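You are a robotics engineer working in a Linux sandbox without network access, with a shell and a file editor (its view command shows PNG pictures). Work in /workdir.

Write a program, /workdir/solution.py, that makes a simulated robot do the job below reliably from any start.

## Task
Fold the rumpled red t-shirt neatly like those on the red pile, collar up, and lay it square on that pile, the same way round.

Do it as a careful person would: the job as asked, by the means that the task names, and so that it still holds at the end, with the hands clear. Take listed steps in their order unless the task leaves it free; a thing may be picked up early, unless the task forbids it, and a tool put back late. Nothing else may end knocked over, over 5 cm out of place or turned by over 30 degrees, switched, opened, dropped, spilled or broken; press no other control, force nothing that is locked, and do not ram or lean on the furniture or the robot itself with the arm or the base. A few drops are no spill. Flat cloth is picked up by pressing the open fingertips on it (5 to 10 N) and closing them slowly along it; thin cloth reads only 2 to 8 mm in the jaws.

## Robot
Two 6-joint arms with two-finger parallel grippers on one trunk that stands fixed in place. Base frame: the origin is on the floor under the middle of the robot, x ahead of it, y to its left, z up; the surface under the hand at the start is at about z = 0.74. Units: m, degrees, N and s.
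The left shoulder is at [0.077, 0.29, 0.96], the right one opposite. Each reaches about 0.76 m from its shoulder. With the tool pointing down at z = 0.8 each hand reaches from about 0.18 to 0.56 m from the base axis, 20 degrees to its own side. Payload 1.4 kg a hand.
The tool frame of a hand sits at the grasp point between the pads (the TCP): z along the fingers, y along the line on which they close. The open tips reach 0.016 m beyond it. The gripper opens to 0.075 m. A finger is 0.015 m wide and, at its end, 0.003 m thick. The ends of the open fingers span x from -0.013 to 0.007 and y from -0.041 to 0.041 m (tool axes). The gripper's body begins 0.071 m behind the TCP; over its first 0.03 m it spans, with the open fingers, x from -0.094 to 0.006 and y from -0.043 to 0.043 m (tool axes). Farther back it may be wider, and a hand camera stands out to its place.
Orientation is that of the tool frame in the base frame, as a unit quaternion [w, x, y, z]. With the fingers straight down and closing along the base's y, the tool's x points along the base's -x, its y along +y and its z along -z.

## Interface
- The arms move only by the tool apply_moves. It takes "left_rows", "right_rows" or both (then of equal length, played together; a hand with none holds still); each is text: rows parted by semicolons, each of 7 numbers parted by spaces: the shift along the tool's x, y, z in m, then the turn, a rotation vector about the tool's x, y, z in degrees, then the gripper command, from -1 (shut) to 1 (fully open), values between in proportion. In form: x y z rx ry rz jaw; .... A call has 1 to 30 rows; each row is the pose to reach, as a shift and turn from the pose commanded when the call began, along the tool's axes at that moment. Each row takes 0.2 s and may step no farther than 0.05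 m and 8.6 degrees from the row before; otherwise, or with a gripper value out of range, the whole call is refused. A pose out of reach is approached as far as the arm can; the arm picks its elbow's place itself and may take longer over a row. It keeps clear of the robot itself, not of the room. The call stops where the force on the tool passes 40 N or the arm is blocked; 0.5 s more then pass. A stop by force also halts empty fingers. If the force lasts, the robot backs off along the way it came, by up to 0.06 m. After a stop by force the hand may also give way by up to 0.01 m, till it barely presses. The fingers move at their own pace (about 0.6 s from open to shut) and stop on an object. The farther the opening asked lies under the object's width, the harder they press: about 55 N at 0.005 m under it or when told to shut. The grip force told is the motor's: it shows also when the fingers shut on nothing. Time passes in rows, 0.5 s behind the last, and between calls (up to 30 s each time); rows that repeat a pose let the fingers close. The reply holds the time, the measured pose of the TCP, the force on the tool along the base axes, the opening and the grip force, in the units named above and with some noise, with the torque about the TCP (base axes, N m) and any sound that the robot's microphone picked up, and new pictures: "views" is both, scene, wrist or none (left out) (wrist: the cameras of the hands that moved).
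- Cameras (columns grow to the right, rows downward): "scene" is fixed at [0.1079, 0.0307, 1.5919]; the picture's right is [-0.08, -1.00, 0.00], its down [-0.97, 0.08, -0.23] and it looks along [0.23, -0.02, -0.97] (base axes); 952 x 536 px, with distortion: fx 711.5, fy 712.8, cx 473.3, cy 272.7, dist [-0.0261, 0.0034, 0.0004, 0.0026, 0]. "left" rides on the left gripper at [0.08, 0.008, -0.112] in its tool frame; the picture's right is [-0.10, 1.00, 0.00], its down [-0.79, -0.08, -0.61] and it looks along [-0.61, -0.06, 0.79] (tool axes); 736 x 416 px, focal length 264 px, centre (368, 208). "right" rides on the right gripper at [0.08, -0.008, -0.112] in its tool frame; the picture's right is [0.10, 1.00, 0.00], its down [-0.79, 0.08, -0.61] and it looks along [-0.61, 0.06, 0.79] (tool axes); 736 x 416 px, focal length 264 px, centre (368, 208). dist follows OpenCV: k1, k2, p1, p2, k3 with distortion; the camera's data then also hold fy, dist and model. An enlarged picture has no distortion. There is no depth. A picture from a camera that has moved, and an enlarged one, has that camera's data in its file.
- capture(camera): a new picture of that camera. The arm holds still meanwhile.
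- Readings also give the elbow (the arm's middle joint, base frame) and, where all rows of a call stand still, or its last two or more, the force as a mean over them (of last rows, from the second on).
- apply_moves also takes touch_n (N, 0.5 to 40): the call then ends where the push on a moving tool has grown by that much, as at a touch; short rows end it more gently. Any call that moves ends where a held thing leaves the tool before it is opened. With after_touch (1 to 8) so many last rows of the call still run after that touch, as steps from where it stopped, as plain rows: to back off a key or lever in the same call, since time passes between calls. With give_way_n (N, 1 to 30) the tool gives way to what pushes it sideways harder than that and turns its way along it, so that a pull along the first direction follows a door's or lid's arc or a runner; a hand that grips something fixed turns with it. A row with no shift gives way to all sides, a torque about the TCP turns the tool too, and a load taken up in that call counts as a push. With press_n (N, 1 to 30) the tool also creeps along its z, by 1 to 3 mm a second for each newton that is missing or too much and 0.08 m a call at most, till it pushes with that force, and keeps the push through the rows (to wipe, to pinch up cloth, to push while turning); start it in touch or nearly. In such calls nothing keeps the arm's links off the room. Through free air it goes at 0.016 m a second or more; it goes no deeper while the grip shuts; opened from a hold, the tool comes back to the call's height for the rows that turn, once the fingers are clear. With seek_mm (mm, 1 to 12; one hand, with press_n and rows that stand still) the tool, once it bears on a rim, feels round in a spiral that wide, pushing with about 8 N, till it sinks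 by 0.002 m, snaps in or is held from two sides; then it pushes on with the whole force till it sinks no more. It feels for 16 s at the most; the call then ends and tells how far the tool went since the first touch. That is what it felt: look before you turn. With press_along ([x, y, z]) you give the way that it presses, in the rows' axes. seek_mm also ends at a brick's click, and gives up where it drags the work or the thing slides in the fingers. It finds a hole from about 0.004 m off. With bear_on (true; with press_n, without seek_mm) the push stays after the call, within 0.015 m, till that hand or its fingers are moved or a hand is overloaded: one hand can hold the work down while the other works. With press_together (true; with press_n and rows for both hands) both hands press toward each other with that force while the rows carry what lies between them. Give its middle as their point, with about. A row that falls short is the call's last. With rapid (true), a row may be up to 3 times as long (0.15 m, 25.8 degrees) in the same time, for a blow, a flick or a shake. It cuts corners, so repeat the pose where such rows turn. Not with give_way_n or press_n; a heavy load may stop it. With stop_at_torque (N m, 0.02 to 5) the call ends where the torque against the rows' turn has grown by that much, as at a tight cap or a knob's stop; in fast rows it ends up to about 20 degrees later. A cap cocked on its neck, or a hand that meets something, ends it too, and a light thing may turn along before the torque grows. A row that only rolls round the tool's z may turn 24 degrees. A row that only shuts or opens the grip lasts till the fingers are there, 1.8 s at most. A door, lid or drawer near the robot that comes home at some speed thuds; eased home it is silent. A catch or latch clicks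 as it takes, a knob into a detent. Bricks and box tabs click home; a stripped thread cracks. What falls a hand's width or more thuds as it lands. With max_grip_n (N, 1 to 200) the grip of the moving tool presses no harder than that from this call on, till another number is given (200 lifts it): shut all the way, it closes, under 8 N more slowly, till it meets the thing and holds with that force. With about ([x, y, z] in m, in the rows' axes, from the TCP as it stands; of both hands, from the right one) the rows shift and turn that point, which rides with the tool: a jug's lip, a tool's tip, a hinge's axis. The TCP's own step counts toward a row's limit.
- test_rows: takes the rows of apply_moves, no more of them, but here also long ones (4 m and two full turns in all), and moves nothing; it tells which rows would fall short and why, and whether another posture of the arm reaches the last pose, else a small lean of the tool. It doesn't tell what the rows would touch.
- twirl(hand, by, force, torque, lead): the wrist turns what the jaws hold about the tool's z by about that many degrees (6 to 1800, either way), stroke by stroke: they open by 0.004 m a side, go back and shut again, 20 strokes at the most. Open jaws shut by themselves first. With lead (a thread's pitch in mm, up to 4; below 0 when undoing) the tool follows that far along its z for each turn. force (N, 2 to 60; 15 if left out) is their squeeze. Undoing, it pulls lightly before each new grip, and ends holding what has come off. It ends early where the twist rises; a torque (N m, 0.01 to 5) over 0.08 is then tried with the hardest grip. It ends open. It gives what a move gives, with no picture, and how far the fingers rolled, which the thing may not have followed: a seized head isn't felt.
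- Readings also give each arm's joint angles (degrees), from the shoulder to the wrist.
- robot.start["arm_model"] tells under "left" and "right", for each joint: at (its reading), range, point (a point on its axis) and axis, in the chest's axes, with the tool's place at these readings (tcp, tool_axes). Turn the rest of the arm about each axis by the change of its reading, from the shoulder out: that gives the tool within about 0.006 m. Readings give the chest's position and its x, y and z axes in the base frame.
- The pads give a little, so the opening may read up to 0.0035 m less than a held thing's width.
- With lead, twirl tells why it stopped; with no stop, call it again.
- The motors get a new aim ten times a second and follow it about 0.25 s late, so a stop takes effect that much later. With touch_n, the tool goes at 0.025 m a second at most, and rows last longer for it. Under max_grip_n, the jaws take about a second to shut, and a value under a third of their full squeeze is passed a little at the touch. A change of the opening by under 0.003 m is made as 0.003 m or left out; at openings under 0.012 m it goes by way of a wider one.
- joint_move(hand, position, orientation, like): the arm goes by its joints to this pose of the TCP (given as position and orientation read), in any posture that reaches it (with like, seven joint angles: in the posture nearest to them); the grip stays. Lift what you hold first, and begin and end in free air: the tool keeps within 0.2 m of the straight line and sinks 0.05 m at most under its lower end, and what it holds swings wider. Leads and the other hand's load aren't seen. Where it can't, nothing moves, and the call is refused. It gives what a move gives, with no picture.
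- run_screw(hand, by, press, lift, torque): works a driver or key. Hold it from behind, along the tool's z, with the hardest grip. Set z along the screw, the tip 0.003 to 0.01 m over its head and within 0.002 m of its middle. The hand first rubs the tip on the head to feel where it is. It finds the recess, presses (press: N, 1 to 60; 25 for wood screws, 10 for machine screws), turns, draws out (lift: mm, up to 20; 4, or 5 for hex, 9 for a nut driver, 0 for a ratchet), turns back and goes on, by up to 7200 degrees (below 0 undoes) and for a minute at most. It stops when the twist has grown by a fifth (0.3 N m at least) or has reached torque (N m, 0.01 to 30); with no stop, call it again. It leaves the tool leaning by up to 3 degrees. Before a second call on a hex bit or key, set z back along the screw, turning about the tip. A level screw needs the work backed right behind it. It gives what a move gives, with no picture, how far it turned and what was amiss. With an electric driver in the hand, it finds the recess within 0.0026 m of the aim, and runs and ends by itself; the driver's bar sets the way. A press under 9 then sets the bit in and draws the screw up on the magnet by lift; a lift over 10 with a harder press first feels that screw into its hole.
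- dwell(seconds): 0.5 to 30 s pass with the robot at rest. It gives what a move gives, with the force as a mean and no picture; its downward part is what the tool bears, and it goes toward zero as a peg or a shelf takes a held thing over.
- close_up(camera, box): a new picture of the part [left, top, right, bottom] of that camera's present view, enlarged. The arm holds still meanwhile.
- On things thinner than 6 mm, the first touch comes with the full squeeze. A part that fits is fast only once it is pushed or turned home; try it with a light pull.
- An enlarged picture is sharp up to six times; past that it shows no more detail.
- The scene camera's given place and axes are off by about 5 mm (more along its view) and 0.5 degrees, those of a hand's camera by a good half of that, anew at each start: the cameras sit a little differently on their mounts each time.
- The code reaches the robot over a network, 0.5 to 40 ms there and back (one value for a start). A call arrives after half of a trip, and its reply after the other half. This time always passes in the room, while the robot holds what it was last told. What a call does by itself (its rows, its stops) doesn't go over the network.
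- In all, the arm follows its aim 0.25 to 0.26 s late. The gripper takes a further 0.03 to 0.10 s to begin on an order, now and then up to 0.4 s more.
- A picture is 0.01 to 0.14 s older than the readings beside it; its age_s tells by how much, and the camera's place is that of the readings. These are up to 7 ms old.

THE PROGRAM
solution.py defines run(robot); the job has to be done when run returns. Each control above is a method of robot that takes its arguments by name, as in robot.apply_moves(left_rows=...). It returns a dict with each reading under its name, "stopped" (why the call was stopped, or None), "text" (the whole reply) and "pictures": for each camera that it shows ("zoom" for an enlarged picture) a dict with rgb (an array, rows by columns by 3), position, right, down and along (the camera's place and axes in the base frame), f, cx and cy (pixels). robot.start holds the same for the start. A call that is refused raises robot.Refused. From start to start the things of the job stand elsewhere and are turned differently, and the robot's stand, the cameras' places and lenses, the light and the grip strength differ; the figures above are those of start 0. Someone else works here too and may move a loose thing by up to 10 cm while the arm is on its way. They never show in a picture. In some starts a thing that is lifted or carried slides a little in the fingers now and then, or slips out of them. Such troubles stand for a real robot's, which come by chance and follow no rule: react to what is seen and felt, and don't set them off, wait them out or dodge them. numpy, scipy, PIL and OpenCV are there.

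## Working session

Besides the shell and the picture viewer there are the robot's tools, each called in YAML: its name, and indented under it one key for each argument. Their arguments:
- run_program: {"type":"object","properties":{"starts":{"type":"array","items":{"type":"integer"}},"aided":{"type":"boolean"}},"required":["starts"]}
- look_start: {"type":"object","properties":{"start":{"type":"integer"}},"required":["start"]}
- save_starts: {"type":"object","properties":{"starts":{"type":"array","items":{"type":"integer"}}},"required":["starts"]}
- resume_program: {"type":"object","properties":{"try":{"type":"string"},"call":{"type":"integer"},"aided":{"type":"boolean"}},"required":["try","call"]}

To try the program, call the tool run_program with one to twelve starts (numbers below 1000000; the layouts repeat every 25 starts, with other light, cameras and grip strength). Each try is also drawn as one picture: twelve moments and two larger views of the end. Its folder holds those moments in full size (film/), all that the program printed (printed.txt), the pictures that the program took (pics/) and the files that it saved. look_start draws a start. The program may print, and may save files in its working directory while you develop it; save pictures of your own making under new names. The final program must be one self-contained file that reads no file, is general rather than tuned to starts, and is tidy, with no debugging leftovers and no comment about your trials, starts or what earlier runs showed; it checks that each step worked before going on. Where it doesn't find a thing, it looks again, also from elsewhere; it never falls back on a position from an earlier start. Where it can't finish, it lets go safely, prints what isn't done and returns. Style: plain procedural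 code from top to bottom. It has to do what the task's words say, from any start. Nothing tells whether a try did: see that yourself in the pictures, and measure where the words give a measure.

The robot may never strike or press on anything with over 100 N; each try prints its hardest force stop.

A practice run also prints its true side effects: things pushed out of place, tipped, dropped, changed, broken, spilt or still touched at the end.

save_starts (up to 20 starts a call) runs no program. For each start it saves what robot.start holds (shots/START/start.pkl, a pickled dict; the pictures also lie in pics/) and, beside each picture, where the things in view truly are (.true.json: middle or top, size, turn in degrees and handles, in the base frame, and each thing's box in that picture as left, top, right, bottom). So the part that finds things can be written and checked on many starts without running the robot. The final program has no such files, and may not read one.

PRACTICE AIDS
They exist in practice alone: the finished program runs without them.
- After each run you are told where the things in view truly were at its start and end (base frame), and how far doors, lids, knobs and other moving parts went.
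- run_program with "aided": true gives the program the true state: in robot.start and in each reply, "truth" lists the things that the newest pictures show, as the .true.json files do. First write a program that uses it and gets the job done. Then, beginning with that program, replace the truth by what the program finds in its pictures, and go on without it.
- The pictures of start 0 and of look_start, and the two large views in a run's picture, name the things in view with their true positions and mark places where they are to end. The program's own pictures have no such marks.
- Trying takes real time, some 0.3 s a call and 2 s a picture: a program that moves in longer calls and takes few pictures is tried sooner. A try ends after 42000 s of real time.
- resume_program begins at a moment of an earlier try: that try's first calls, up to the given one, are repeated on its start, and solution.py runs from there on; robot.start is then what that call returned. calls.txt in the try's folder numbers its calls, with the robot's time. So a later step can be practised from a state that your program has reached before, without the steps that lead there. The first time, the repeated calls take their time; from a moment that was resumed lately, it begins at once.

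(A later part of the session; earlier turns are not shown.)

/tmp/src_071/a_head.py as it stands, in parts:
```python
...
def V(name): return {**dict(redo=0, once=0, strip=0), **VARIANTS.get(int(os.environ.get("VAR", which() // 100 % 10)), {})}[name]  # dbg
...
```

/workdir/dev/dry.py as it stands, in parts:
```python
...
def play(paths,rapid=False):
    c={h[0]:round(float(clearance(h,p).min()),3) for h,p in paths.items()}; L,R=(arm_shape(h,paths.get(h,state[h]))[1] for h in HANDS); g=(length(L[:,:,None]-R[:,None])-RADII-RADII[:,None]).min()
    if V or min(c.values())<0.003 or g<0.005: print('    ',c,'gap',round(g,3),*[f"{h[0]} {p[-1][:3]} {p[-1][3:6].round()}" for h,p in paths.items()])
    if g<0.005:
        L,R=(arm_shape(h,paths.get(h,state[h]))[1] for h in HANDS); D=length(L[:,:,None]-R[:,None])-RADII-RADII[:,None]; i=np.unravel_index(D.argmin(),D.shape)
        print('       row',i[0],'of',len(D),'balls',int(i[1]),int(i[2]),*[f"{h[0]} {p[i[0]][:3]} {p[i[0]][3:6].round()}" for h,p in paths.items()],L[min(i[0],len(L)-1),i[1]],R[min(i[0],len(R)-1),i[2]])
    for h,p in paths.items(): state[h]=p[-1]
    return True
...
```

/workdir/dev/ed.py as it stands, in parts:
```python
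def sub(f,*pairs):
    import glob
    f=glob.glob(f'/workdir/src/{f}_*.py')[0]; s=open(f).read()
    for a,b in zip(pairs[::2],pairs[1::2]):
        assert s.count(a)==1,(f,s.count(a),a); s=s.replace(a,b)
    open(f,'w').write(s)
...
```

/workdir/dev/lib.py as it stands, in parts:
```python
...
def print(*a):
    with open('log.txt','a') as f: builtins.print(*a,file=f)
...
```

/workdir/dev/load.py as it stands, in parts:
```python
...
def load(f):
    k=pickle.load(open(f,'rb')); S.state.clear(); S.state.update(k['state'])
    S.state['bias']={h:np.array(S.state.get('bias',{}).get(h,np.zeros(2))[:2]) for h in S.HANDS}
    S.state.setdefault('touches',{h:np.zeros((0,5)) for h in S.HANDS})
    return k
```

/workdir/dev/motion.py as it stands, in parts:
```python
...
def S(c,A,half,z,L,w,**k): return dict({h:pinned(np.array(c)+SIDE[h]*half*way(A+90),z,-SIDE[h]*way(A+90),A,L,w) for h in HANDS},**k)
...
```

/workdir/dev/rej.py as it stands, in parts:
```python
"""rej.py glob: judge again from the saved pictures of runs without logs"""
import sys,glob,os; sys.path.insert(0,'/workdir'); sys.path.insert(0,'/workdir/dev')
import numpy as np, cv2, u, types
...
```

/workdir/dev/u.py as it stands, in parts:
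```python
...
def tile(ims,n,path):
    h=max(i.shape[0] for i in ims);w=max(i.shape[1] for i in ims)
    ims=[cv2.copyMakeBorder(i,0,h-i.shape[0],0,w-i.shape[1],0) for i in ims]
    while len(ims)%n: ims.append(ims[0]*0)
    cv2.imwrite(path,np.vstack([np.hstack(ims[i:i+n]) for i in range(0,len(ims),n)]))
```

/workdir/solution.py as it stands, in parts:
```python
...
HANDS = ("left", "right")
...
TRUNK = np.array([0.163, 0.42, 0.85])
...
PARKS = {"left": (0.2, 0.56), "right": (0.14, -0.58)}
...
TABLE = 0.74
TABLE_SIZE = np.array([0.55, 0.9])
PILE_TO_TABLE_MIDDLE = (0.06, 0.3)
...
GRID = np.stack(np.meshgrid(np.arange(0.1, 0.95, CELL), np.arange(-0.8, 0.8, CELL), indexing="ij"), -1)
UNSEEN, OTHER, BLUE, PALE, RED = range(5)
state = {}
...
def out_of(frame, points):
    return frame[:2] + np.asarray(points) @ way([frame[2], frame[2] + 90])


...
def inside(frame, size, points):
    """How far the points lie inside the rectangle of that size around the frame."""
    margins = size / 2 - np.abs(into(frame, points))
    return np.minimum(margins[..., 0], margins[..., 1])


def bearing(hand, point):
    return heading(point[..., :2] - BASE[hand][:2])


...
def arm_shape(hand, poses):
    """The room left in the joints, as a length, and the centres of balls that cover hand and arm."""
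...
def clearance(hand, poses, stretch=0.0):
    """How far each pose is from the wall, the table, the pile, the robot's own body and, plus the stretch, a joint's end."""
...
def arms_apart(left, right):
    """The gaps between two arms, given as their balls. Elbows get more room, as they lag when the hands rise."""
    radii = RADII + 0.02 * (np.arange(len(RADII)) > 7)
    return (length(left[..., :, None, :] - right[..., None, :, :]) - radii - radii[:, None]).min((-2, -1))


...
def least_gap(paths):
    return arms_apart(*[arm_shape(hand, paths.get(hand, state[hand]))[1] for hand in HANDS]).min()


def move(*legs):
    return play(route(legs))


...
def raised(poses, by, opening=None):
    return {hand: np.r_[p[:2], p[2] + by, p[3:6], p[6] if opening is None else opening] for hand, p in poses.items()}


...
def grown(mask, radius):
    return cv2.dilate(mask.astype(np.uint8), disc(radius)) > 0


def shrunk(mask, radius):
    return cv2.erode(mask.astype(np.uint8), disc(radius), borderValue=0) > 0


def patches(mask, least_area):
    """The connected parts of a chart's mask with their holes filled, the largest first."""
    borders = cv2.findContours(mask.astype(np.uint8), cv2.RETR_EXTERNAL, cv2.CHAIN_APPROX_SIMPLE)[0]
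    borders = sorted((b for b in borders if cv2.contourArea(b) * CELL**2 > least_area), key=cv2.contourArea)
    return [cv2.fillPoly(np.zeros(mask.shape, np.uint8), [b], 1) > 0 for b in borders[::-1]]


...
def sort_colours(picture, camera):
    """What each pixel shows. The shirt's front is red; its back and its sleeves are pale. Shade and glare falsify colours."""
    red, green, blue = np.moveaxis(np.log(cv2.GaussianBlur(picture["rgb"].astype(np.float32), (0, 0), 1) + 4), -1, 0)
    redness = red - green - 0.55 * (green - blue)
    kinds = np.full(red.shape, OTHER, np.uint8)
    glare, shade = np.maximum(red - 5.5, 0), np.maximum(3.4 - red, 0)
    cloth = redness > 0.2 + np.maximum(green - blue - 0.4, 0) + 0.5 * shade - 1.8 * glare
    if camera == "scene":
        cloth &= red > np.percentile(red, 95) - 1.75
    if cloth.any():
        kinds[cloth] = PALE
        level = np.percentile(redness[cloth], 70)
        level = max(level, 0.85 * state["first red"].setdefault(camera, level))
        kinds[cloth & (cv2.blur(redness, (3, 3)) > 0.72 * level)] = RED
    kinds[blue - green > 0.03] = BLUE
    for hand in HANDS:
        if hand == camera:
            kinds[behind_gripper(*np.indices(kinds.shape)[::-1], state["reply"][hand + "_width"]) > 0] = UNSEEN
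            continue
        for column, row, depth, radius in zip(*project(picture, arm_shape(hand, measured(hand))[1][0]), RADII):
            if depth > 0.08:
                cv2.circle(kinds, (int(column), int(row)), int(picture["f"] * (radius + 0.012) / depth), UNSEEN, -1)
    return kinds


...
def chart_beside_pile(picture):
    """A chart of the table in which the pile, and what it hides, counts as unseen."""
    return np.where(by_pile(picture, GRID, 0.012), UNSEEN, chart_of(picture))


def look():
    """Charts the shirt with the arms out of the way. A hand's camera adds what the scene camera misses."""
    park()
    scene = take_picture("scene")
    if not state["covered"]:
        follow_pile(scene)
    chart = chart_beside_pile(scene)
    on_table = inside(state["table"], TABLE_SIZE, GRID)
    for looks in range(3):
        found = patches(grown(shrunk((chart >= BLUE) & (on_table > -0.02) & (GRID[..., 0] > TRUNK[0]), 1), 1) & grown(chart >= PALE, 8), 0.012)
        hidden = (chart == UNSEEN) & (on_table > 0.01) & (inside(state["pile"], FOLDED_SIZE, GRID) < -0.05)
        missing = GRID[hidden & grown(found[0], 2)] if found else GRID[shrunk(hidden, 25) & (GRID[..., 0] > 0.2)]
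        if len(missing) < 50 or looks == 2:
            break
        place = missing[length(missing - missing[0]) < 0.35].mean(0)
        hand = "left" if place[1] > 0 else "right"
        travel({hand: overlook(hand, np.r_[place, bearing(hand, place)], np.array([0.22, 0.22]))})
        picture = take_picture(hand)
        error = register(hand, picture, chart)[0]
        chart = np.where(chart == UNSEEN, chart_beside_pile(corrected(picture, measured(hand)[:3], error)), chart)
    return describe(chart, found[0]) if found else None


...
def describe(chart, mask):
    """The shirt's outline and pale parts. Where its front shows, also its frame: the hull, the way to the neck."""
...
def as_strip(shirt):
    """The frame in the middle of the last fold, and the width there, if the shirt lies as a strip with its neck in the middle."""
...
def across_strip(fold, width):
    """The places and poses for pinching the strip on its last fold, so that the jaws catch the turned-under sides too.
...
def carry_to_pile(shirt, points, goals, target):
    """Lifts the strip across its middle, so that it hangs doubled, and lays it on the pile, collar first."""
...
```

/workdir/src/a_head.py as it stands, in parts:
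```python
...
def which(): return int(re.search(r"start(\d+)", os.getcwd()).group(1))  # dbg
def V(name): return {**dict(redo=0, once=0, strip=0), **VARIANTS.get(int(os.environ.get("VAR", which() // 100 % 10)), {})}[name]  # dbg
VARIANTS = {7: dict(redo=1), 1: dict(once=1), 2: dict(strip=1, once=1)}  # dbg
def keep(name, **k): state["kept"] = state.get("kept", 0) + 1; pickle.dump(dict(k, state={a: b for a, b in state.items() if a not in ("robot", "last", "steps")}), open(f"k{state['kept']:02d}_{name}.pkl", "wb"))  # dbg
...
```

View /workdir/runs/071_start955789/film.png

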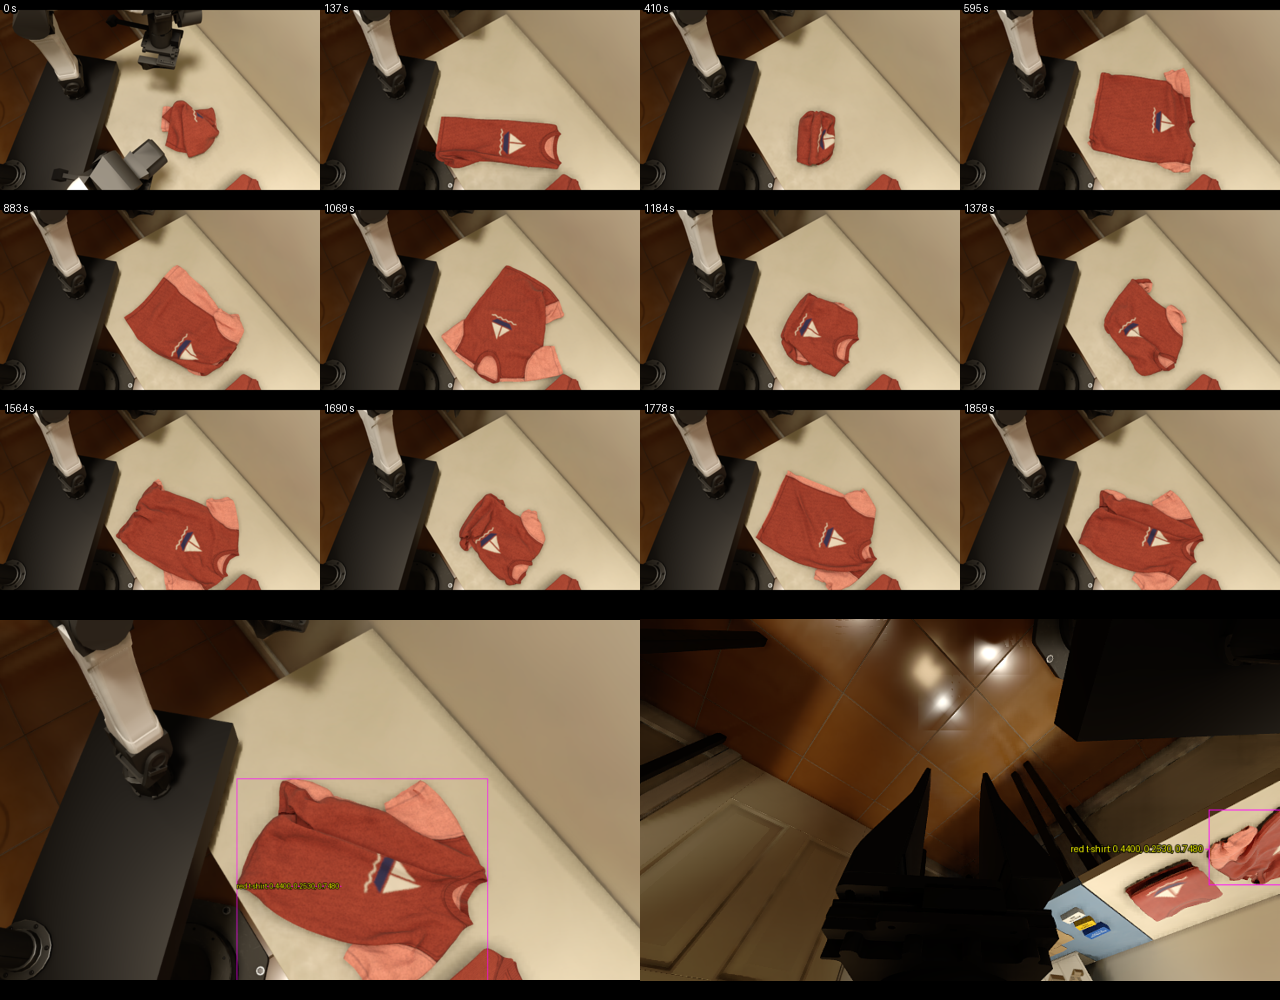

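```bash
cd /workdir && cat dev/ed.py dev/load.py dev/exp_head.py dev/build.sh | head -80; grep -h -A14 'ONTO PILE' runs/069_start8114/log.txt | cut -c1-330 | head -60
```

```text
def sub(f,*pairs):
    import glob
    f=glob.glob(f'/workdir/src/{f}_*.py')[0]; s=open(f).read()
    for a,b in zip(pairs[::2],pairs[1::2]):
        assert s.count(a)==1,(f,s.count(a),a); s=s.replace(a,b)
    open(f,'w').write(s)
def fn(name,text):
    "replace function"
    import glob,re
    for f in glob.glob('/workdir/src/?_*.py'):
        s=open(f).read(); m=re.search(rf'^def {name}\(.*?(?=\n+^\S|\n*\Z)',s,re.S|re.M)
        if m:
            open(f,'w').write(s[:m.start()]+text.strip('\n')+s[m.end():] if text else s[:m.start()]+s[m.end():].lstrip('\n')); return
    raise KeyError(name)
import pickle,numpy as np,sys
sys.path.insert(0,'/workdir'); import solution as S
def load(f):
    k=pickle.load(open(f,'rb')); S.state.clear(); S.state.update(k['state'])
    S.state['bias']={h:np.array(S.state.get('bias',{}).get(h,np.zeros(2))[:2]) for h in S.HANDS}
    S.state.setdefault('touches',{h:np.zeros((0,5)) for h in S.HANDS})
    return k

def resume(robot, pkl):
    k = pickle.load(open("/workdir/runs/" + pkl, "rb"))
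    state.clear(); state.update(k["state"]); state.update(robot=robot, steps=[], kept=0)
    state["reply"] = robot.start
    return describe(k["chart"], k["mask"])
SNAPS = []
def snap(name):
    tip = (measured("left") + measured("right"))[:3] / 2
    c, r, _ = project(state["scene"], tip[None])
    box = [int(max(c[0] - 170, 0)), int(max(r[0] - 130, 0)), int(min(c[0] + 170, 951)), int(min(r[0] + 130, 535))]
    row = [state["robot"].capture(camera=h)["pictures"][h]["rgb"] for h in HANDS] + [state["robot"].close_up(camera="scene", box=box)["pictures"]["zoom"]["rgb"]]
    row = np.hstack([cv2.resize(i[..., ::-1], (w, 330), interpolation=cv2.INTER_AREA) for i, w in zip(row, (584, 584, 432))])
    cv2.putText(row, name, (4, 20), 0, 0.7, (0, 255, 0), 2); SNAPS.append(row); cv2.imwrite("snaps.png", np.vstack(SNAPS))
#!/bin/bash
cd /workdir; cat src/?_*.py > solution.py
[1302|127.7] ONTO PILE [ 0.422  0.19  16.915] [ 0.653  0.028 46.178]
[1304|131.2]     |l [0.382 0.305 0.799] [-73.   0.  -0.] e=[-1. -0.  1.] F=[6.1, -1.8, -1.6] w=0.0745 |r [0.445 0.094 0.812] [-68.  -0.  10.] e=[-2. -1.  0.] F=[3.3, 1.3, 0.7] w=0.0748 
[1305|131.2] register left offset [-0.007  0.007  0.003] [ 1.1 -1.7 -1.4] fit 0.98
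[1305|131.2] register right offset [-0.006  0.018  0.002] [-2.4  0.1 -1.7] fit 0.89
[1307|133.0]     |l [0.407 0.23  0.789] [-73.  10. -38.] e=[ 1. -0.  1.] F=[0.6, 0.5, -0.8] w=0.0745 |r [0.427 0.174 0.804] [-69. -12.  33.] e=[ 0. -2. -1.] F=[9.5, 7.1, -2.9] w=0.0748 
[1317|134.2]     |l [0.406 0.23  0.753] [-73.  10. -38.] e=[ 0. -0.  2.] F=[0.2, -0.1, 2.4] w=0.0745 |r [0.428 0.175 0.769] [-69. -12.  33.] e=[ 2. -0.  2.] F=[0.2, -0.1, 2.1] w=0.0748 
[1332|134.9]     |l [0.406 0.23  0.747] [-73.  10. -38.] e=[ 0. -0.  0.] F=[-4.5, -1.5, 2.3] w=0.0745 |r [0.428 0.177 0.767] [-68. -12.  33.] e=[2. 2. 4.] F=[5.8, 2.7, 1.3] w=0.0748 
[1347|135.6]     |l [0.406 0.229 0.744] [-73.  10. -39.] e=[ 0. -1.  2.] F=[-0.3, 0.9, 3.0] w=0.0745 |r [0.428 0.178 0.766] [-68. -12.  34.] e=[1. 3. 6.] F=[-4.5, -3.3, 5.2] w=0.0748 
[1361|136.3]     |l [0.406 0.226 0.742] [-73.  10. -40.] e=[ 1. -4.  5.] F=[-2.6, 1.5, 9.5] w=0.0745 |r [0.427 0.179 0.766] [-68. -12.  34.] e=[1. 4. 8.] F=[-4.5, -2.8, 4.6] w=0.0748 
[1361|136.3] touch left -5 expected -2
[1361|136.3] touch right 15 expected 15
[1391|137.8]     |l [0.407 0.227 0.743] [-73.  10. -40.] e=[ 2. -5.  4.] F=[-1.9, -0.7, 3.0] w=0.0096 |r [0.426 0.181 0.766] [-68. -12.  34.] e=[0. 4. 7.] F=[-5.1, -4.3, 4.3] w=0.0118 
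[1406|138.5]     |l [0.407 0.228 0.743] [-74.  11. -41.] e=[ 2. -4.  4.] F=[-0.1, -0.7, 4.0] w=0.0072 |r [0.426 0.181 0.767] [-68. -12.  34.] e=[1. 4. 8.] F=[-4.1, -2.7, 3.5] w=0.0061 
[1427|139.3]     |l [0.407 0.228 0.763] [-73.  10. -40.] e=[ 1. -2.  1.] F=[0.2, 0.5, -3.1] w=0.0072 |r [0.426 0.177 0.783] [-69. -12.  34.] e=[-1.  2.  3.] F=[9.9, 8.7, -3.0] w=0.0061 
[1427|139.3] !! arms 0.001
```

```bash
cd /workdir && python3 - <<'EOF'
import sys; sys.path.insert(0,'dev')
from ed import *
sub('g','''        if not state["covered"]:
            continue
        if V("redo")''','''        if V("attempt") and taken is lay_on_pile: return "attempt"  # dbg
        if not state["covered"]:
            continue
        if V("redo")''')
sub('a','dict(redo=0, once=0, strip=0)','dict(redo=0, once=0, strip=0, attempt=0)','VARIANTS = {7: dict(redo=1), ','VARIANTS = {7: dict(attempt=1), 8: dict(redo=1), ')
EOF
dev/build.sh; cat > /tmp/dry2.py <<'EOF'
import os,sys,pickle,glob,numpy as np; sys.path.insert(0,'/workdir'); sys.path.insert(0,'/workdir/dev'); import solution as S, u
from solution import *
S.dbg=lambda *a: print('  ',*a)
S.keep=lambda *a,**k:0
def play(paths,rapid=False):
    c={h[0]:round(float(clearance(h,p).min()),3) for h,p in paths.items()}
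    sl={h[0]:round(float(arm_shape(h,p)[0].min()),3) for h,p in paths.items()}
    print('    clear',c,'slack',sl,'gap',round(least_gap(paths),3),*[f"{h[0]} {p[-1][:3]} {p[-1][3:6].round()}" for h,p in paths.items()])
    if len(paths)==2 and state['left'][6]==0 and '-v' in sys.argv:
        G=arms_apart(*[arm_shape(h,paths[h])[1] for h in HANDS])
        for i,g in enumerate(G): print('        ',round(g,3),*[f"{h[0]} {p[i][:3]} {p[i][3:6].round()} {clearance(h,p[i])}" for h,p in paths.items()])
    for h,p in paths.items(): state[h]=p[-1]
    return True
S.play=play; S.measured=lambda h: state[h]; S.holds=lambda h: state[h][6]==0
def aim(chart,points,goals): return True
def gather(goals,m,n):
    for h in goals: state[h]=goals[h]
    S.move(raised(goals,.025,0)); return True
S.aim=aim; S.gather=gather; S.front_marks=lambda *a:None; co=S.chart_of
for n in sys.argv[1].split(','):
    pile=np.array([.658,.026,46.])
    state.clear(); state.update({"offset": np.zeros(2), "bias": {hand: np.zeros(2) for hand in HANDS},"touches": {hand: np.zeros((0, 5)) for hand in HANDS},"first red":{},'pile':pile,'table':np.r_[out_of(pile,PILE_TO_TABLE_MIDDLE),46],'covered':False})
    for h in HANDS: state[h]=np.r_[PARKS[h],TABLE+.22,bearing(h,np.array(PARKS[h])),0,0,.035]
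    p=u.load(f'/workdir/runs/071_start955789/pics/{n}_scene.png'); p['kinds']=sort_colours(p,'scene'); S.chart_of=co
    chart=chart_beside_pile(p); on_table = inside(state["table"], TABLE_SIZE, GRID)
    found = patches(grown(shrunk((chart >= BLUE) & (on_table > -0.02) & (GRID[..., 0] > TRUNK[0]), 1), 1) & grown(chart >= PALE, 8), 0.012)
    shirt=describe(chart,found[0]); strip=as_strip(shirt); print(n,strip)
    S.take_picture=lambda c:0; S.chart_of=lambda *a:0
    if strip:
        points,goals=across_strip(*strip)
        if goals: carry_to_pile(shirt,points,goals,np.r_[pile[:2],45])
EOF
python3 /tmp/dry2.py 095,270,453,771,870,955 | grep -v stance; python3 /tmp/dry2.py 095 -v | grep -v stance
```

```text
   strip? [0.45  0.227 9.448] [0.45  0.225 5.172] widths [0.177 0.185 0.18  0.166 0.157 0.154 0.155 0.159 0.16  0.163 0.163] ends [-0.248  0.182] neck [ 0.155 -0.013] []
095 (array([0.398, 0.224, 9.448]), np.float64(0.15587776689176763))
   insets [-50, -61, -72, -80]
   ONTO PILE [0.398 0.224 9.448] [ 0.658  0.026 45.   ]
    clear {'l': 0.055, 'r': 0.022} slack {'l': 0.062, 'r': 0.022} gap 0.013 l [0.393 0.257 0.765] [-81.   7. -39.] r [0.404 0.192 0.765] [99. -7. 39.]
    clear {'l': 0.02, 'r': 0.014} slack {'l': 0.02, 'r': 0.014} gap 0.014 l [0.691 0.109 1.033] [-53.  50. -40.] r [0.741 0.059 1.033] [135.  60.  60.]
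    clear {'l': 0.02, 'r': 0.014} slack {'l': 0.02, 'r': 0.014} gap 0.016 l [ 0.568 -0.014  0.797] [-45.  30. -30.] r [ 0.618 -0.064  0.797] [142.  30.  50.]
   strip? [0.45  0.227 9.448] [0.45  0.225 5.172] widths [0.177 0.185 0.18  0.166 0.157 0.154 0.155 0.159 0.16  0.163 0.163] ends [-0.248  0.182] neck [ 0.155 -0.013] []
095 (array([0.398, 0.224, 9.448]), np.float64(0.15587776689176763))
   insets [-50, -61, -72, -80]
   ONTO PILE [0.398 0.224 9.448] [ 0.658  0.026 45.   ]
    clear {'l': 0.055, 'r': 0.022} slack {'l': 0.062, 'r': 0.022} gap 0.013 l [0.393 0.257 0.765] [-81.   7. -39.] r [0.404 0.192 0.765] [99. -7. 39.]
    clear {'l': 0.02, 'r': 0.014} slack {'l': 0.02, 'r': 0.014} gap 0.014 l [0.691 0.109 1.033] [-53.  50. -40.] r [0.741 0.059 1.033] [135.  60.  60.]
         0.014 l [0.393 0.257 0.805] [-82.   9. -40.] [0.061] r [0.404 0.191 0.805] [101.  -2.  40.] [0.032]
         0.014 l [0.393 0.257 0.845] [-83.  11. -40.] [0.061] r [0.404 0.191 0.845] [103.   2.  40.] [0.037]
         0.015 l [0.393 0.258 0.885] [-84.  13. -40.] [0.06] r [0.404 0.19  0.885] [104.   7.  40.] [0.04]
         0.015 l [0.393 0.258 0.925] [-85.  16. -40.] [0.059] r [0.404 0.19  0.925] [106.  11.  40.] [0.038]
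         0.015 l [0.393 0.259 0.965] [-86.  18. -40.] [0.059] r [0.404 0.189 0.965] [107.  16.  40.] [0.034]
         0.015 l [0.392 0.259 1.005] [-87.  20. -40.] [0.052] r [0.404 0.189 1.005] [109.  20.  40.] [0.027]
         0.018 l [0.425 0.247 1.011] [-83.  22. -38.] [0.062] r [0.441 0.178 1.011] [115.  22.  44.] [0.036]
         0.022 l [0.458 0.235 1.016] [-80.  24. -36.] [0.068] r [0.478 0.168 1.016] [120.  24.  48.] [0.043]
         0.025 l [0.49  0.224 1.022] [-76.  26. -34.] [0.071] r [0.514 0.158 1.022] [126.  26.  52.] [0.046]
         0.029 l [0.523 0.212 1.027] [-72.  28. -32.] [0.072] r [0.551 0.147 1.027] [132.  28.  56.] [0.046]
         0.033 l [0.555 0.2   1.033] [-68.  30. -30.] [0.049] r [0.588 0.137 1.033] [138.  30.  60.] [0.042]
         0.033 l [0.582 0.182 1.033] [-65.  34. -32.] [0.046] r [0.618 0.121 1.033] [137.  36.  60.] [0.041]
         0.033 l [0.609 0.164 1.033] [-62.  38. -34.] [0.041] r [0.649 0.105 1.033] [137.  42.  60.] [0.039]
         0.032 l [0.637 0.145 1.033] [-59.  42. -36.] [0.036] r [0.68  0.09  1.033] [136.  48.  60.] [0.034]
         0.032 l [0.664 0.127 1.033] [-56.  46. -38.] [0.029] r [0.71  0.074 1.033] [136.  54.  60.] [0.025]
         0.029 l [0.691 0.109 1.033] [-53.  50. -40.] [0.02] r [0.741 0.059 1.033] [135.  60.  60.] [0.014]
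    clear {'l': 0.02, 'r': 0.014} slack {'l': 0.02, 'r': 0.014} gap 0.016 l [ 0.568 -0.014  0.797] [-45.  30. -30.] r [ 0.618 -0.064  0.797] [142.  30.  50.]
         0.029 l [0.691 0.109 1.033] [-53.  50. -40.] [0.02] r [0.741 0.059 1.033] [135.  60.  60.] [0.014]
         0.024 l [0.693 0.111 1.01 ] [-55.  50. -35.] [0.024] r [0.743 0.061 1.01 ] [135.  60.  60.] [0.015]
         0.018 l [0.694 0.113 0.986] [-56.  50. -30.] [0.027] r [0.745 0.062 0.986] [135.  60.  60.] [0.016]
         0.02 l [0.686 0.105 0.973] [-55.  48. -30.] [0.029] r [0.737 0.054 0.973] [137.  54.  60.] [0.022]
         0.022 l [0.678 0.097 0.96 ] [-54.  46. -30.] [0.031] r [0.729 0.046 0.96 ] [139.  48.  60.] [0.026]
         0.024 l [0.67  0.088 0.946] [-52.  44. -30.] [0.032] r [0.72  0.038 0.946] [142.  42.  60.] [0.028]
         0.027 l [0.662 0.08  0.933] [-51.  42. -30.] [0.033] r [0.712 0.03  0.933] [144.  36.  60.] [0.028]
         0.031 l [0.654 0.072 0.92 ] [-49.  40. -30.] [0.034] r [0.704 0.022 0.92 ] [146.  30.  60.] [0.026]
         0.027 l [0.639 0.057 0.898] [-49.  40. -30.] [0.05] r [0.689 0.007 0.898] [145.  28.  58.] [0.027]
         0.023 l [0.623 0.042 0.877] [-49.  40. -30.] [0.065] r [ 0.674 -0.009  0.877] [144.  25.  55.] [0.024]
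         0.02 l [0.608 0.026 0.855] [-49.  40. -30.] [0.078] r [ 0.658 -0.024  0.855] [142.  22.  52.] [0.02]
         0.017 l [0.593 0.011 0.834] [-49.  40. -30.] [0.089] r [ 0.643 -0.039  0.834] [141.  20.  50.] [0.017]
         0.016 l [ 0.58  -0.002  0.816] [-47.  35. -30.] [0.078] r [ 0.63  -0.052  0.816] [141.  25.  50.] [0.018]
         0.017 l [ 0.568 -0.014  0.797] [-45.  30. -30.] [0.062] r [ 0.618 -0.064  0.797] [142.  30.  50.] [0.019]Traceback (most recent call last):
  File "/tmp/dry2.py", line 31, in <module>
    if goals: carry_to_pile(shirt,points,goals,np.r_[pile[:2],45])
              ~~~~~~~~~~~~~^^^^^^^^^^^^^^^^^^^^^^^^^^^^^^^^^^^^^^^
  File "/workdir/solution.py", line 1367, in carry_to_pile
    keep("laid", scene=state["last"], pile=state["pile"])  # dbg
                       ~~~~~^^^^^^^^
KeyError: 'last'
Traceback (most recent call last):
  File "/tmp/dry2.py", line 31, in <module>
    if goals: carry_to_pile(shirt,points,goals,np.r_[pile[:2],45])
              ~~~~~~~~~~~~~^^^^^^^^^^^^^^^^^^^^^^^^^^^^^^^^^^^^^^^
  File "/workdir/solution.py", line 1367, in carry_to_pile
    keep("laid", scene=state["last"], pile=state["pile"])  # dbg
                       ~~~~~^^^^^^^^
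KeyError: 'last'
```

run_program:
  starts: [955789,30714,30709,30719]

```text
start 955789: the program ran to its end; ended at 166 s after 102 calls; force stops 0; side effects: none; picture: runs/072_start955789/film.png
truly, at the start (base frame, m): red t-shirt middle [0.464, 0.276, 0.762], its own corners (two of the hem, then the upper outer ends) [[0.437, 0.227, 0.743], [0.463, 0.284, 0.742], [0.527, 0.246, 0.741], [0.359, 0.342, 0.741]], the middle of its top edge [0.479, 0.332, 0.742], 22% lying open; folded red t-shirt middle [0.658, 0.026, 0.771], turned -44.0 degrees; folded red t-shirt middle [0.671, 0.028, 0.75], turned -46.0 degrees
truly, at the end (base frame, m): red t-shirt middle [0.425, 0.225, 0.763], its own corners (two of the hem, then the upper outer ends) [[0.382, 0.279, 0.742], [0.418, 0.092, 0.742], [0.441, 0.262, 0.75], [0.419, 0.227, 0.741]], the middle of its top edge [0.45, 0.201, 0.742], 23% lying open
truly, parts that move: flat card box inner wall turns from 90 (shut) to 0 (open) degrees: -0 at the start, -0 to -0 on the way, -0 at the end; flat card box wall top turns from 90 (shut) to 0 (open) degrees: -0 at the start, -0 to -0 on the way, -0 at the end; flat card box front wall turns from 90 (shut) to 0 (open) degrees: -0 at the start, -0 to -0 on the way, -0 at the end
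Not done: attempt.

start 30714: the program ran to its end; ended at 162 s after 103 calls; force stops 0; side effects: none; picture: runs/072_start30714/film.png
truly, at the start (base frame, m): red t-shirt middle [0.464, 0.276, 0.762], its own corners (two of the hem, then the upper outer ends) [[0.437, 0.227, 0.743], [0.463, 0.283, 0.742], [0.527, 0.246, 0.741], [0.359, 0.342, 0.741]], the middle of its top edge [0.479, 0.332, 0.742], 22% lying open; folded red t-shirt middle [0.658, 0.026, 0.771], turned -44.0 degrees; folded red t-shirt middle [0.671, 0.028, 0.75], turned -46.0 degrees
truly, at the end (base frame, m): red t-shirt middle [0.65, 0.007, 0.795], its own corners (two of the hem, then the upper outer ends) [[0.68, 0.069, 0.784], [0.756, -0.04, 0.778], [0.665, 0.087, 0.797], [0.705, 0.049, 0.783]], the middle of its top edge [0.733, 0.092, 0.783], 30% lying open
truly, parts that move: flat card box inner wall turns from 90 (shut) to 0 (open) degrees: -0 at the start, -0 to -0 on the way, -0 at the end; flat card box wall top turns from 90 (shut) to 0 (open) degrees: -0 at the start, -0 to -0 on the way, -0 at the end; flat card box front wall turns from 90 (shut) to 0 (open) degrees: -0 at the start, -0 to -0 on the way, -0 at the end; flat card box right front ear turns from 90 (shut) to 0 (open) degrees: -0 at the start, -0 to -0 on the way, -0 at the end; flat card box left front ear turns from 90 (shut) to 0 (open) degrees: -0 at the start, -0 to -0 on the way, -0 at the end
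Not done: attempt.

start 30709: the program ran to its end; ended at 174 s after 109 calls; force stops 0; side effects: none; picture: runs/072_start30709/film.png
truly, at the start (base frame, m): red t-shirt middle [0.493, 0.259, 0.762], its own corners (two of the hem, then the upper outer ends) [[0.466, 0.211, 0.743], [0.493, 0.266, 0.742], [0.556, 0.229, 0.741], [0.39, 0.326, 0.742]], the middle of its top edge [0.51, 0.315, 0.742], 22% lying open; folded red t-shirt middle [0.658, 0.026, 0.771], turned -44.0 degrees
truly, at the end (base frame, m): red t-shirt middle [0.638, 0.045, 0.799], its own corners (two of the hem, then the upper outer ends) [[0.657, 0.11, 0.783], [0.673, 0.049, 0.787], [0.686, 0.119, 0.789], [0.699, 0.049, 0.783]], the middle of its top edge [0.734, 0.112, 0.78], 27% lying open
truly, parts that move: flat card box inner wall turns from 90 (shut) to 0 (open) degrees: -0 at the start, -0 to -0 on the way, -0 at the end; flat card box wall top turns from 90 (shut) to 0 (open) degrees: -0 at the start, -0 to -0 on the way, -0 at the end; flat card box front wall turns from 90 (shut) to 0 (open) degrees: -0 at the start, -0 to -0 on the way, -0 at the end; flat card box right front ear turns from 90 (shut) to 0 (open) degrees: -0 at the start, -0 to -0 on the way, -0 at the end; flat card box left front ear turns from 90 (shut) to 0 (open) degrees: -0 at the start, -0 to -0 on the way, -0 at the end
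Not done: attempt.

start 30719: the program ran to its end; ended at 175 s after 109 calls; force stops 0; side effects: none; picture: runs/072_start30719/film.png
truly, at the start (base frame, m): red t-shirt middle [0.498, 0.231, 0.762], its own corners (two of the hem, then the upper outer ends) [[0.47, 0.182, 0.743], [0.497, 0.238, 0.742], [0.561, 0.2, 0.741], [0.394, 0.298, 0.742]], the middle of its top edge [0.514, 0.286, 0.742], 22% lying open; folded red t-shirt middle [0.658, 0.026, 0.771], turned -44.0 degrees
truly, at the end (base frame, m): red t-shirt middle [0.64, 0.018, 0.797], its own corners (two of the hem, then the upper outer ends) [[0.656, 0.093, 0.794], [0.701, -0.056, 0.783], [0.7, 0.078, 0.792], [0.655, 0.067, 0.783]], the middle of its top edge [0.75, 0.075, 0.783], 30% lying open
truly, parts that move: flat card box inner wall turns from 90 (shut) to 0 (open) degrees: -0 at the start, -0 to -0 on the way, -0 at the end; flat card box wall top turns from 90 (shut) to 0 (open) degrees: -0 at the start, -0 to -0 on the way, -0 at the end; flat card box front wall turns from 90 (shut) to 0 (open) degrees: -0 at the start, -0 to -0 on the way, -0 at the end; flat card box right front ear turns from 90 (shut) to 0 (open) degrees: -0 at the start, -0 to -0 on the way, -0 at the end; flat card box left front ear turns from 90 (shut) to 0 (open) degrees: -0 at the start, -0 to -0 on the way, -0 at the end
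Not done: attempt.
```

```bash
cd /workdir; for r in 072_start955789 072_start30709; do echo == $r; sed -n '/strip? .*$/,$p' runs/$r/log.txt | tac | sed '/insets/q' | tac | cut -c1-520; done; grep -h JUDGE runs/072_*/log.txt
```

```text
== 072_start955789
[1140|132.8] insets [-32, -42, -52, -62]
[1144|137.5]     |r [ 0.641 -0.07   1.027] [-61.  30.  50.] e=[ 1. -1.  4.] F=[-8.8, -0.5, -2.6] w=0.0 
[1146|140.5]     |r [0.651 0.022 0.846] [50. 40. 30.] e=[-0.  0.  2.] F=[7.9, 3.9, 0.6] w=0.0 
[1147|140.5] ONTO PILE [ 0.404  0.22  11.451] [ 0.676  0.045 44.513]
[1149|143.3]     |l [0.38  0.335 0.797] [-78.   0.  -0.] e=[-1.  0. -0.] F=[-1.0, -0.6, 2.5] w=0.0745 |r [0.423 0.121 0.812] [102.  20.  10.] e=[-1.  1.  3.] F=[4.1, 7.0, 0.3] w=0.075 
[1150|143.3] register left offset [-0.001  0.003  0.003] [ 0.8 -1.7 -0.9] fit 0.97
[1150|143.3] register right offset [-0.003  0.014  0.008] [-2.1  0.4 -2.6] fit 0.89
[1151|145.3]     |l [0.394 0.269 0.787] [-78.   7. -39.] e=[ 0.  1. -0.] F=[-0.4, -0.6, 1.6] w=0.0745 |r [0.409 0.188 0.805] [101.  -7.  39.] e=[-1. -1. -0.] F=[7.8, 6.4, -0.6] w=0.075 
[1164|146.4]     |l [0.394 0.269 0.751] [-79.   7. -39.] e=[ 0.  1. -1.] F=[1.2, 0.4, 1.8] w=0.0745 |r [0.41  0.188 0.771] [101.  -7.  39.] e=[ 0. -1.  2.] F=[0.0, 1.8, 0.8] w=0.075 
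[1175|147.2]     |l [0.394 0.269 0.746] [-79.   7. -39.] e=[ 0.  0. -0.] F=[0.2, 0.3, 3.8] w=0.0745 |r [0.41  0.189 0.767] [101.  -7.  39.] e=[ 1. -0.  3.] F=[0.4, 0.8, 1.5] w=0.075 
[1187|147.9]     |l [0.394 0.267 0.744] [-79.   7. -40.] e=[ 0. -1.  3.] F=[-2.2, 0.7, 6.4] w=0.0745 |r [0.411 0.19  0.765] [101.  -7.  40.] e=[2. 1. 5.] F=[-4.9, -4.9, 4.2] w=0.075 
[1209|148.7]     |l [0.394 0.265 0.743] [-78.   7. -41.] e=[ 0. -3.  4.] F=[-2.3, -0.1, 9.5] w=0.0745 |r [0.411 0.191 0.764] [101.  -7.  40.] e=[2. 2. 6.] F=[0.4, 0.2, 6.0] w=0.075 
[1220|149.4]     |l [0.394 0.263 0.743] [-78.   7. -41.] e=[ 1. -5.  6.] F=[-0.2, 2.3, 9.6] w=0.0745 |r [0.412 0.193 0.764] [102.  -7.  40.] e=[3. 3. 8.] F=[-5.3, -4.7, 5.9] w=0.075 
[1220|149.4] touch left -4 expected -2
[1220|149.4] touch right 17 expected 15
[1259|151.2]     |l [0.394 0.264 0.743] [-78.   7. -42.] e=[ 1. -7.  5.] F=[-2.1, -1.7, 5.0] w=0.0073 |r [0.411 0.194 0.766] [102.  -7.  41.] e=[1. 6. 9.] F=[5.5, 5.1, 3.7] w=0.0075 
[1274|151.9]     |l [0.394 0.266 0.762] [-79.   7. -40.] e=[-0. -2. -1.] F=[3.2, 1.2, -1.9] w=0.0073 |r [0.408 0.19  0.78 ] [101.  -8.  40.] e=[-1.  1.  0.] F=[-3.0, -1.8, -0.9] w=0.0075 
[1274|151.9] !! tight right [  0.766   0.075   1.055 134.974  68.832  64.691   0.   ] -0.012
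[1388|157.3]     |l [0.7   0.133 1.019] [-45.  49. -49.] e=[0. 0. 0.] F=[0.5, 0.7, -0.6] w=0.007 |r [0.755 0.083 1.039] [135.  65.  65.] e=[0. 0. 0.] F=[-14.3, -7.4, 1.7] w=0.0073 ['right hand out of reach, approached as far as the arm can: row 19 (row 19: the arm is stretched; short by 0.009 m and 1.0 degrees)', 'stops so far: 1', 'stopped in row 19 (right hand): the arm was blocked; the commanded pose is now the measured one']
[1464|161.2]     |l [0.396 0.269 0.762] [-84.  20. -40.] e=[ 3.  0. -3.] F=[-0.1, 0.2, 3.9] w=0.007 |r [0.414 0.193 0.793] [109.  11.  40.] e=[5. 4. 7.] F=[-0.5, -0.7, 2.7] w=0.007 ['stops so far: 1']
[1516|165.9]     |l [0.201 0.562 0.955] [-9.  1. -0.] e=[ 1.  2. -5.] F=[-0.9, -1.4, -1.1] w=0.034 |r [ 0.141 -0.58   0.958] [-4.  1.  0.] e=[ 1. -0. -2.] F=[2.2, -4.4, 1.5] w=0.034 ['stops so far: 1']
== 072_start30709
[1012|120.4] insets [-53, -62, -72, -80]
[1016|125.1]     |r [ 0.617 -0.085  1.023] [-61.  30.  50.] e=[-1. -1. -1.] F=[-6.3, -0.7, -0.6] w=0.0 
[1019|127.8]     |r [ 0.627 -0.002  0.828] [48. 30. 30.] e=[-2. -1.  0.] F=[-12.8, -4.7, 0.3] w=0.0 
[1020|127.8] pile felt [0.646 0.015] 0.00086 True
[1021|129.4]     |r [ 0.623 -0.01   0.83 ] [55. 40. 10.] e=[0. 0. 1.] F=[-1.4, -1.3, 0.0] w=0.0 
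[1021|129.4] pile felt [0.649 0.015] 0.0009239999999999999 False
[1021|129.4] ONTO PILE [ 0.409  0.213 12.903] [ 0.65   0.021 46.14 ]
[1023|132.2]     |l [0.387 0.317 0.796] [-77.   0.  -0.] e=[ 1.  0. -0.] F=[-2.5, -0.4, 1.0] w=0.0747 |r [0.435 0.101 0.804] [104.  20.  10.] e=[-1. -1.  3.] F=[-2.4, -3.4, 1.6] w=0.075 
[1024|132.2] register left offset [ 0.001 -0.007 -0.001] [-0.1 -1.8  2.3] fit 0.95
[1024|132.2] register right offset [ 0.003 -0.006  0.001] [ 0.2 -0.6  2.6] fit 0.91
[1025|134.1]     |l [0.4   0.249 0.787] [-77.   8. -39.] e=[0. 1. 0.] F=[-0.1, 0.2, 1.5] w=0.0747 |r [0.421 0.165 0.791] [103.  -9.  39.] e=[-0. -1.  1.] F=[-9.1, -7.3, 0.1] w=0.075 
[1036|135.2]     |l [0.4   0.248 0.751] [-77.   8. -39.] e=[-0.  0. -0.] F=[-2.0, -1.3, 1.9] w=0.0747 |r [0.422 0.165 0.753] [103. -10.  39.] e=[ 0. -1. -1.] F=[-9.7, -9.4, 2.4] w=0.075 
[1046|135.9]     |l [0.401 0.248 0.747] [-77.   8. -39.] e=[ 1. -1.  2.] F=[-1.0, -0.2, 5.9] w=0.0747 |r [0.422 0.165 0.75 ] [103.  -9.  39.] e=[ 1. -0.  1.] F=[-0.8, 0.4, 1.6] w=0.075 
[1060|136.7]     |l [0.401 0.246 0.747] [-77.   8. -40.] e=[ 1. -2.  4.] F=[-1.5, 1.2, 10.5] w=0.0747 |r [0.422 0.168 0.748] [103. -10.  39.] e=[0. 2. 4.] F=[-3.1, -4.3, 4.5] w=0.075 
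[1075|137.4]     |r [0.422 0.169 0.748] [103. -10.  40.] e=[0. 3. 6.] F=[-8.1, -7.2, 7.2] w=0.075 
[1083|138.1]     |r [0.421 0.17  0.748] [103. -10.  40.] e=[-1.  4.  8.] F=[2.4, 0.5, 6.8] w=0.075 
[1083|138.1] touch left 0 expected -3
[1083|138.1] touch right 1 expected 0
[1118|139.9]     |l [0.403 0.245 0.748] [-77.   8. -41.] e=[ 4. -5.  4.] F=[-2.9, -1.3, 5.3] w=0.0069 |r [0.423 0.172 0.748] [104. -10.  41.] e=[1. 8. 7.] F=[7.2, 5.6, 3.0] w=0.0069 
[1134|140.6]     |l [0.401 0.246 0.762] [-77.   8. -40.] e=[ 1. -2. -0.] F=[-0.3, 0.2, -2.3] w=0.0069 |r [0.421 0.168 0.764] [103. -10.  39.] e=[-1.  2. -1.] F=[-6.5, -6.0, -1.0] w=0.0069 
[1244|145.1]     |l [0.68  0.115 1.022] [-55.  49. -30.] e=[-0.  0. -1.] F=[-2.3, 1.4, -1.8] w=0.0066 |r [0.744 0.06  1.032] [135.  59.  61.] e=[-1.  4. -5.] F=[-13.4, -5.3, -0.8] w=0.0063 
[1326|148.5]     |l [ 0.56  -0.015  0.794] [-48.  41. -30.] e=[6. 1. 5.] F=[-1.4, 1.7, 3.4] w=0.0066 |r [ 0.62  -0.073  0.802] [142.  30.  51.] e=[1. 2. 3.] F=[3.9, 0.7, 1.2] w=0.0063 
[1328|148.5] marks [ 0.053 -0.035] wanted [0.079, np.float64(-0.00011476061107646221)]
[1404|151.9]     |l [0.68  0.115 1.021] [-54.  50. -30.] e=[-0. -0. -2.] F=[-10.8, 3.6, -5.5] w=0.0066 |r [0.743 0.058 1.033] [136.  59.  60.] e=[-2.  2. -4.] F=[5.3, 3.2, -1.0] w=0.0063 
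[1492|155.4]     |l [0.552 0.018 0.792] [-51.  51. -40.] e=[ 3. -0.  4.] F=[1.9, 0.6, 3.1] w=0.0066 |r [ 0.613 -0.036  0.801] [139.  20.  31.] e=[-0.  5.  2.] F=[7.2, 2.4, 0.6] w=0.0063 
[1494|155.4] marks [ 0.059 -0.006] wanted [0.079, np.float64(-0.00011476061107646221)]
[1586|158.9]     |l [0.667 0.143 1.019] [-54.  50. -30.] e=[-2. -1. -4.] F=[3.4, -0.9, -3.0] w=0.0066 |r [0.731 0.086 1.032] [136.  59.  60.] e=[-2.  1. -4.] F=[13.8, 8.1, -1.0] w=0.006 
[1586|158.9] !! tight right [  0.741   0.1     1.036 143.887  58.624  75.063   0.   ] -0.002
[1683|162.8]     |l [0.558 0.032 0.79 ] [-54.  50. -30.] e=[ 2. -1.  3.] F=[1.3, -0.9, 3.1] w=0.0066 |r [ 0.62  -0.022  0.802] [142.  20.  41.] e=[-1.  4.  3.] F=[7.3, 3.3, -2.1] w=0.0051 
[1684|162.8] marks [ 0.081 -0.001] wanted [0.079, np.float64(-0.00011476061107646221)]
[1726|167.3]     |l [0.202 0.56  0.961] [-8.  0.  0.] e=[2. 0. 1.] F=[-1.5, 0.3, 0.4] w=0.0336 |r [ 0.143 -0.58   0.963] [-4.  0.  0.] e=[ 3. -0.  3.] F=[-2.2, 3.1, -2.7] w=0.0342 
[1729|170.7]     |r [ 0.616 -0.086  1.028] [-61.  30.  50.] e=[-1. -2.  4.] F=[-9.5, -0.6, -1.3] w=0.0 
[1729|170.7] JUDGE crease 95 size [197.629 204.562] low [-116.813  -88.139] high [106.615 116.423] out 5 neck [93.624 10.043] hull [-37.015  39.294] miss 35 [102.614 101.323]
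[1731|174.2]     |r [ 0.142 -0.577  0.957] [-61.   0.   0.] e=[ 2.  3. -3.] F=[0.7, -3.5, 1.8] w=0.0351 
[1729|170.7] JUDGE crease 95 size [197.629 204.562] low [-116.813  -88.139] high [106.615 116.423] out 5 neck [93.624 10.043] hull [-37.015  39.294] miss 35 [102.614 101.323]
[1491|158.2] JUDGE crease 13 size [215.988 216.664] low [-124.012 -119.173] high [98.    97.491] out 17 neck [ 68.015 -11.595] hull [-63.988  -7.214] miss 29 [94.556 98.64 ]
[1735|171.3] JUDGE crease 30 size [216.723 219.235] low [-115.455 -107.335] high [108.054 111.9  ] out 10 neck [ 68.667 -27.19 ] hull [-54.669  21.956] miss 31 [ 99.4   100.626]
```

```bash
cd /workdir && head -12 runs/072_start955789/log.txt | cut -c1-260; ls runs/072_start955789/pics | grep png | tr '\n' ' '; python3 - <<'EOF'
import cv2,numpy as np,sys,glob
sys.path.insert(0,'dev'); sys.path.insert(0,'.'); import u, solution as S
F=sorted(glob.glob('runs/072_start955789/pics/*right.png'))
ims=[]
S.HANDS=('right',); S.state.update({'first red':{},'reply':{'right_width':0.0}})
for f in F[1:3]+F[-3:-1]:
    p=u.load(f); k=S.sort_colours(p,'right'); pal=np.array([(0,0,0),(128,128,128),(255,0,0),(180,180,255),(0,0,255)],np.uint8)
    ims+=[cv2.imread(f),pal[k]]
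u.tile(ims,2,'pics/a.png')
EOF
```

```text
[2|3.4]     |l [0.201 0.561 0.96 ] [0. 0. 0.] e=[1. 1. 0.] F=[-2.6, -3.5, -0.8] w=0.035 |r [ 0.136 -0.578  0.958] [-4. -0. -0.] e=[-4.  2. -2.] F=[-0.2, -0.7, -0.3] w=0.0348 
[6|7.0]     |r [ 0.288 -0.15   0.967] [141.  30. -20.] e=[-2. -4. -1.] F=[0.8, 1.5, 0.8] w=0.0 
[6|7.0] search [ 0.451 -0.018] [ 0.627  0.054 44.013]
[8|9.9]     |r [0.603 0.03  0.825] [53. 40. 10.] e=[ 0.  1. -2.] F=[-7.2, -7.1, -0.5] w=0.0 
[9|9.9] pile felt [0.677 0.04 ] 0.0013 False
[9|9.9] pile [ 0.677  0.04  45.513] table [ 0.485  0.287 45.513] [-0.042 -0.31 ]
[12|14.0]     |r [ 0.137 -0.583  0.957] [-4.  0. -0.] e=[-3. -3. -3.] F=[-0.1, 0.9, -1.9] w=0.035 
[13|14.0] OPEN HEAP -173.6007159020582 [0.4   0.212] [0.453 0.03 ] 0.0692246021844618
[13|14.0] stance {'right': array([73., 10., 34.])} [(20, 20), (1, 1)]
[16|18.1]     |r [0.397 0.209 0.806] [77. 20. 30.] e=[-3. -3.  6.] F=[-1.0, -0.9, 2.4] w=0.029 
[16|18.1] register right offset [0.003 0.03  0.01 ] [-1.4  1.3 -0.9] fit 0.81
[17|19.2]     |r [0.403 0.234 0.792] [74. 13. 38.] e=[ 1. -3.  2.] F=[5.4, 9.5, -0.5] w=0.029 
000_left.png 000_right.png 000_scene.png 002_scene.png 004_right.png 007_right.png 009_scene.png 011_right.png 019_scene.png 021_left.png 035_scene.png 037_left.png 038_right.png 058_scene.png 060_left.png 061_right.png 080_scene.png 082_left.png 083_right.png 100_scene.png 101_zoom.png 103_right.png 106_right.png 108_left.png 109_right.png 
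```

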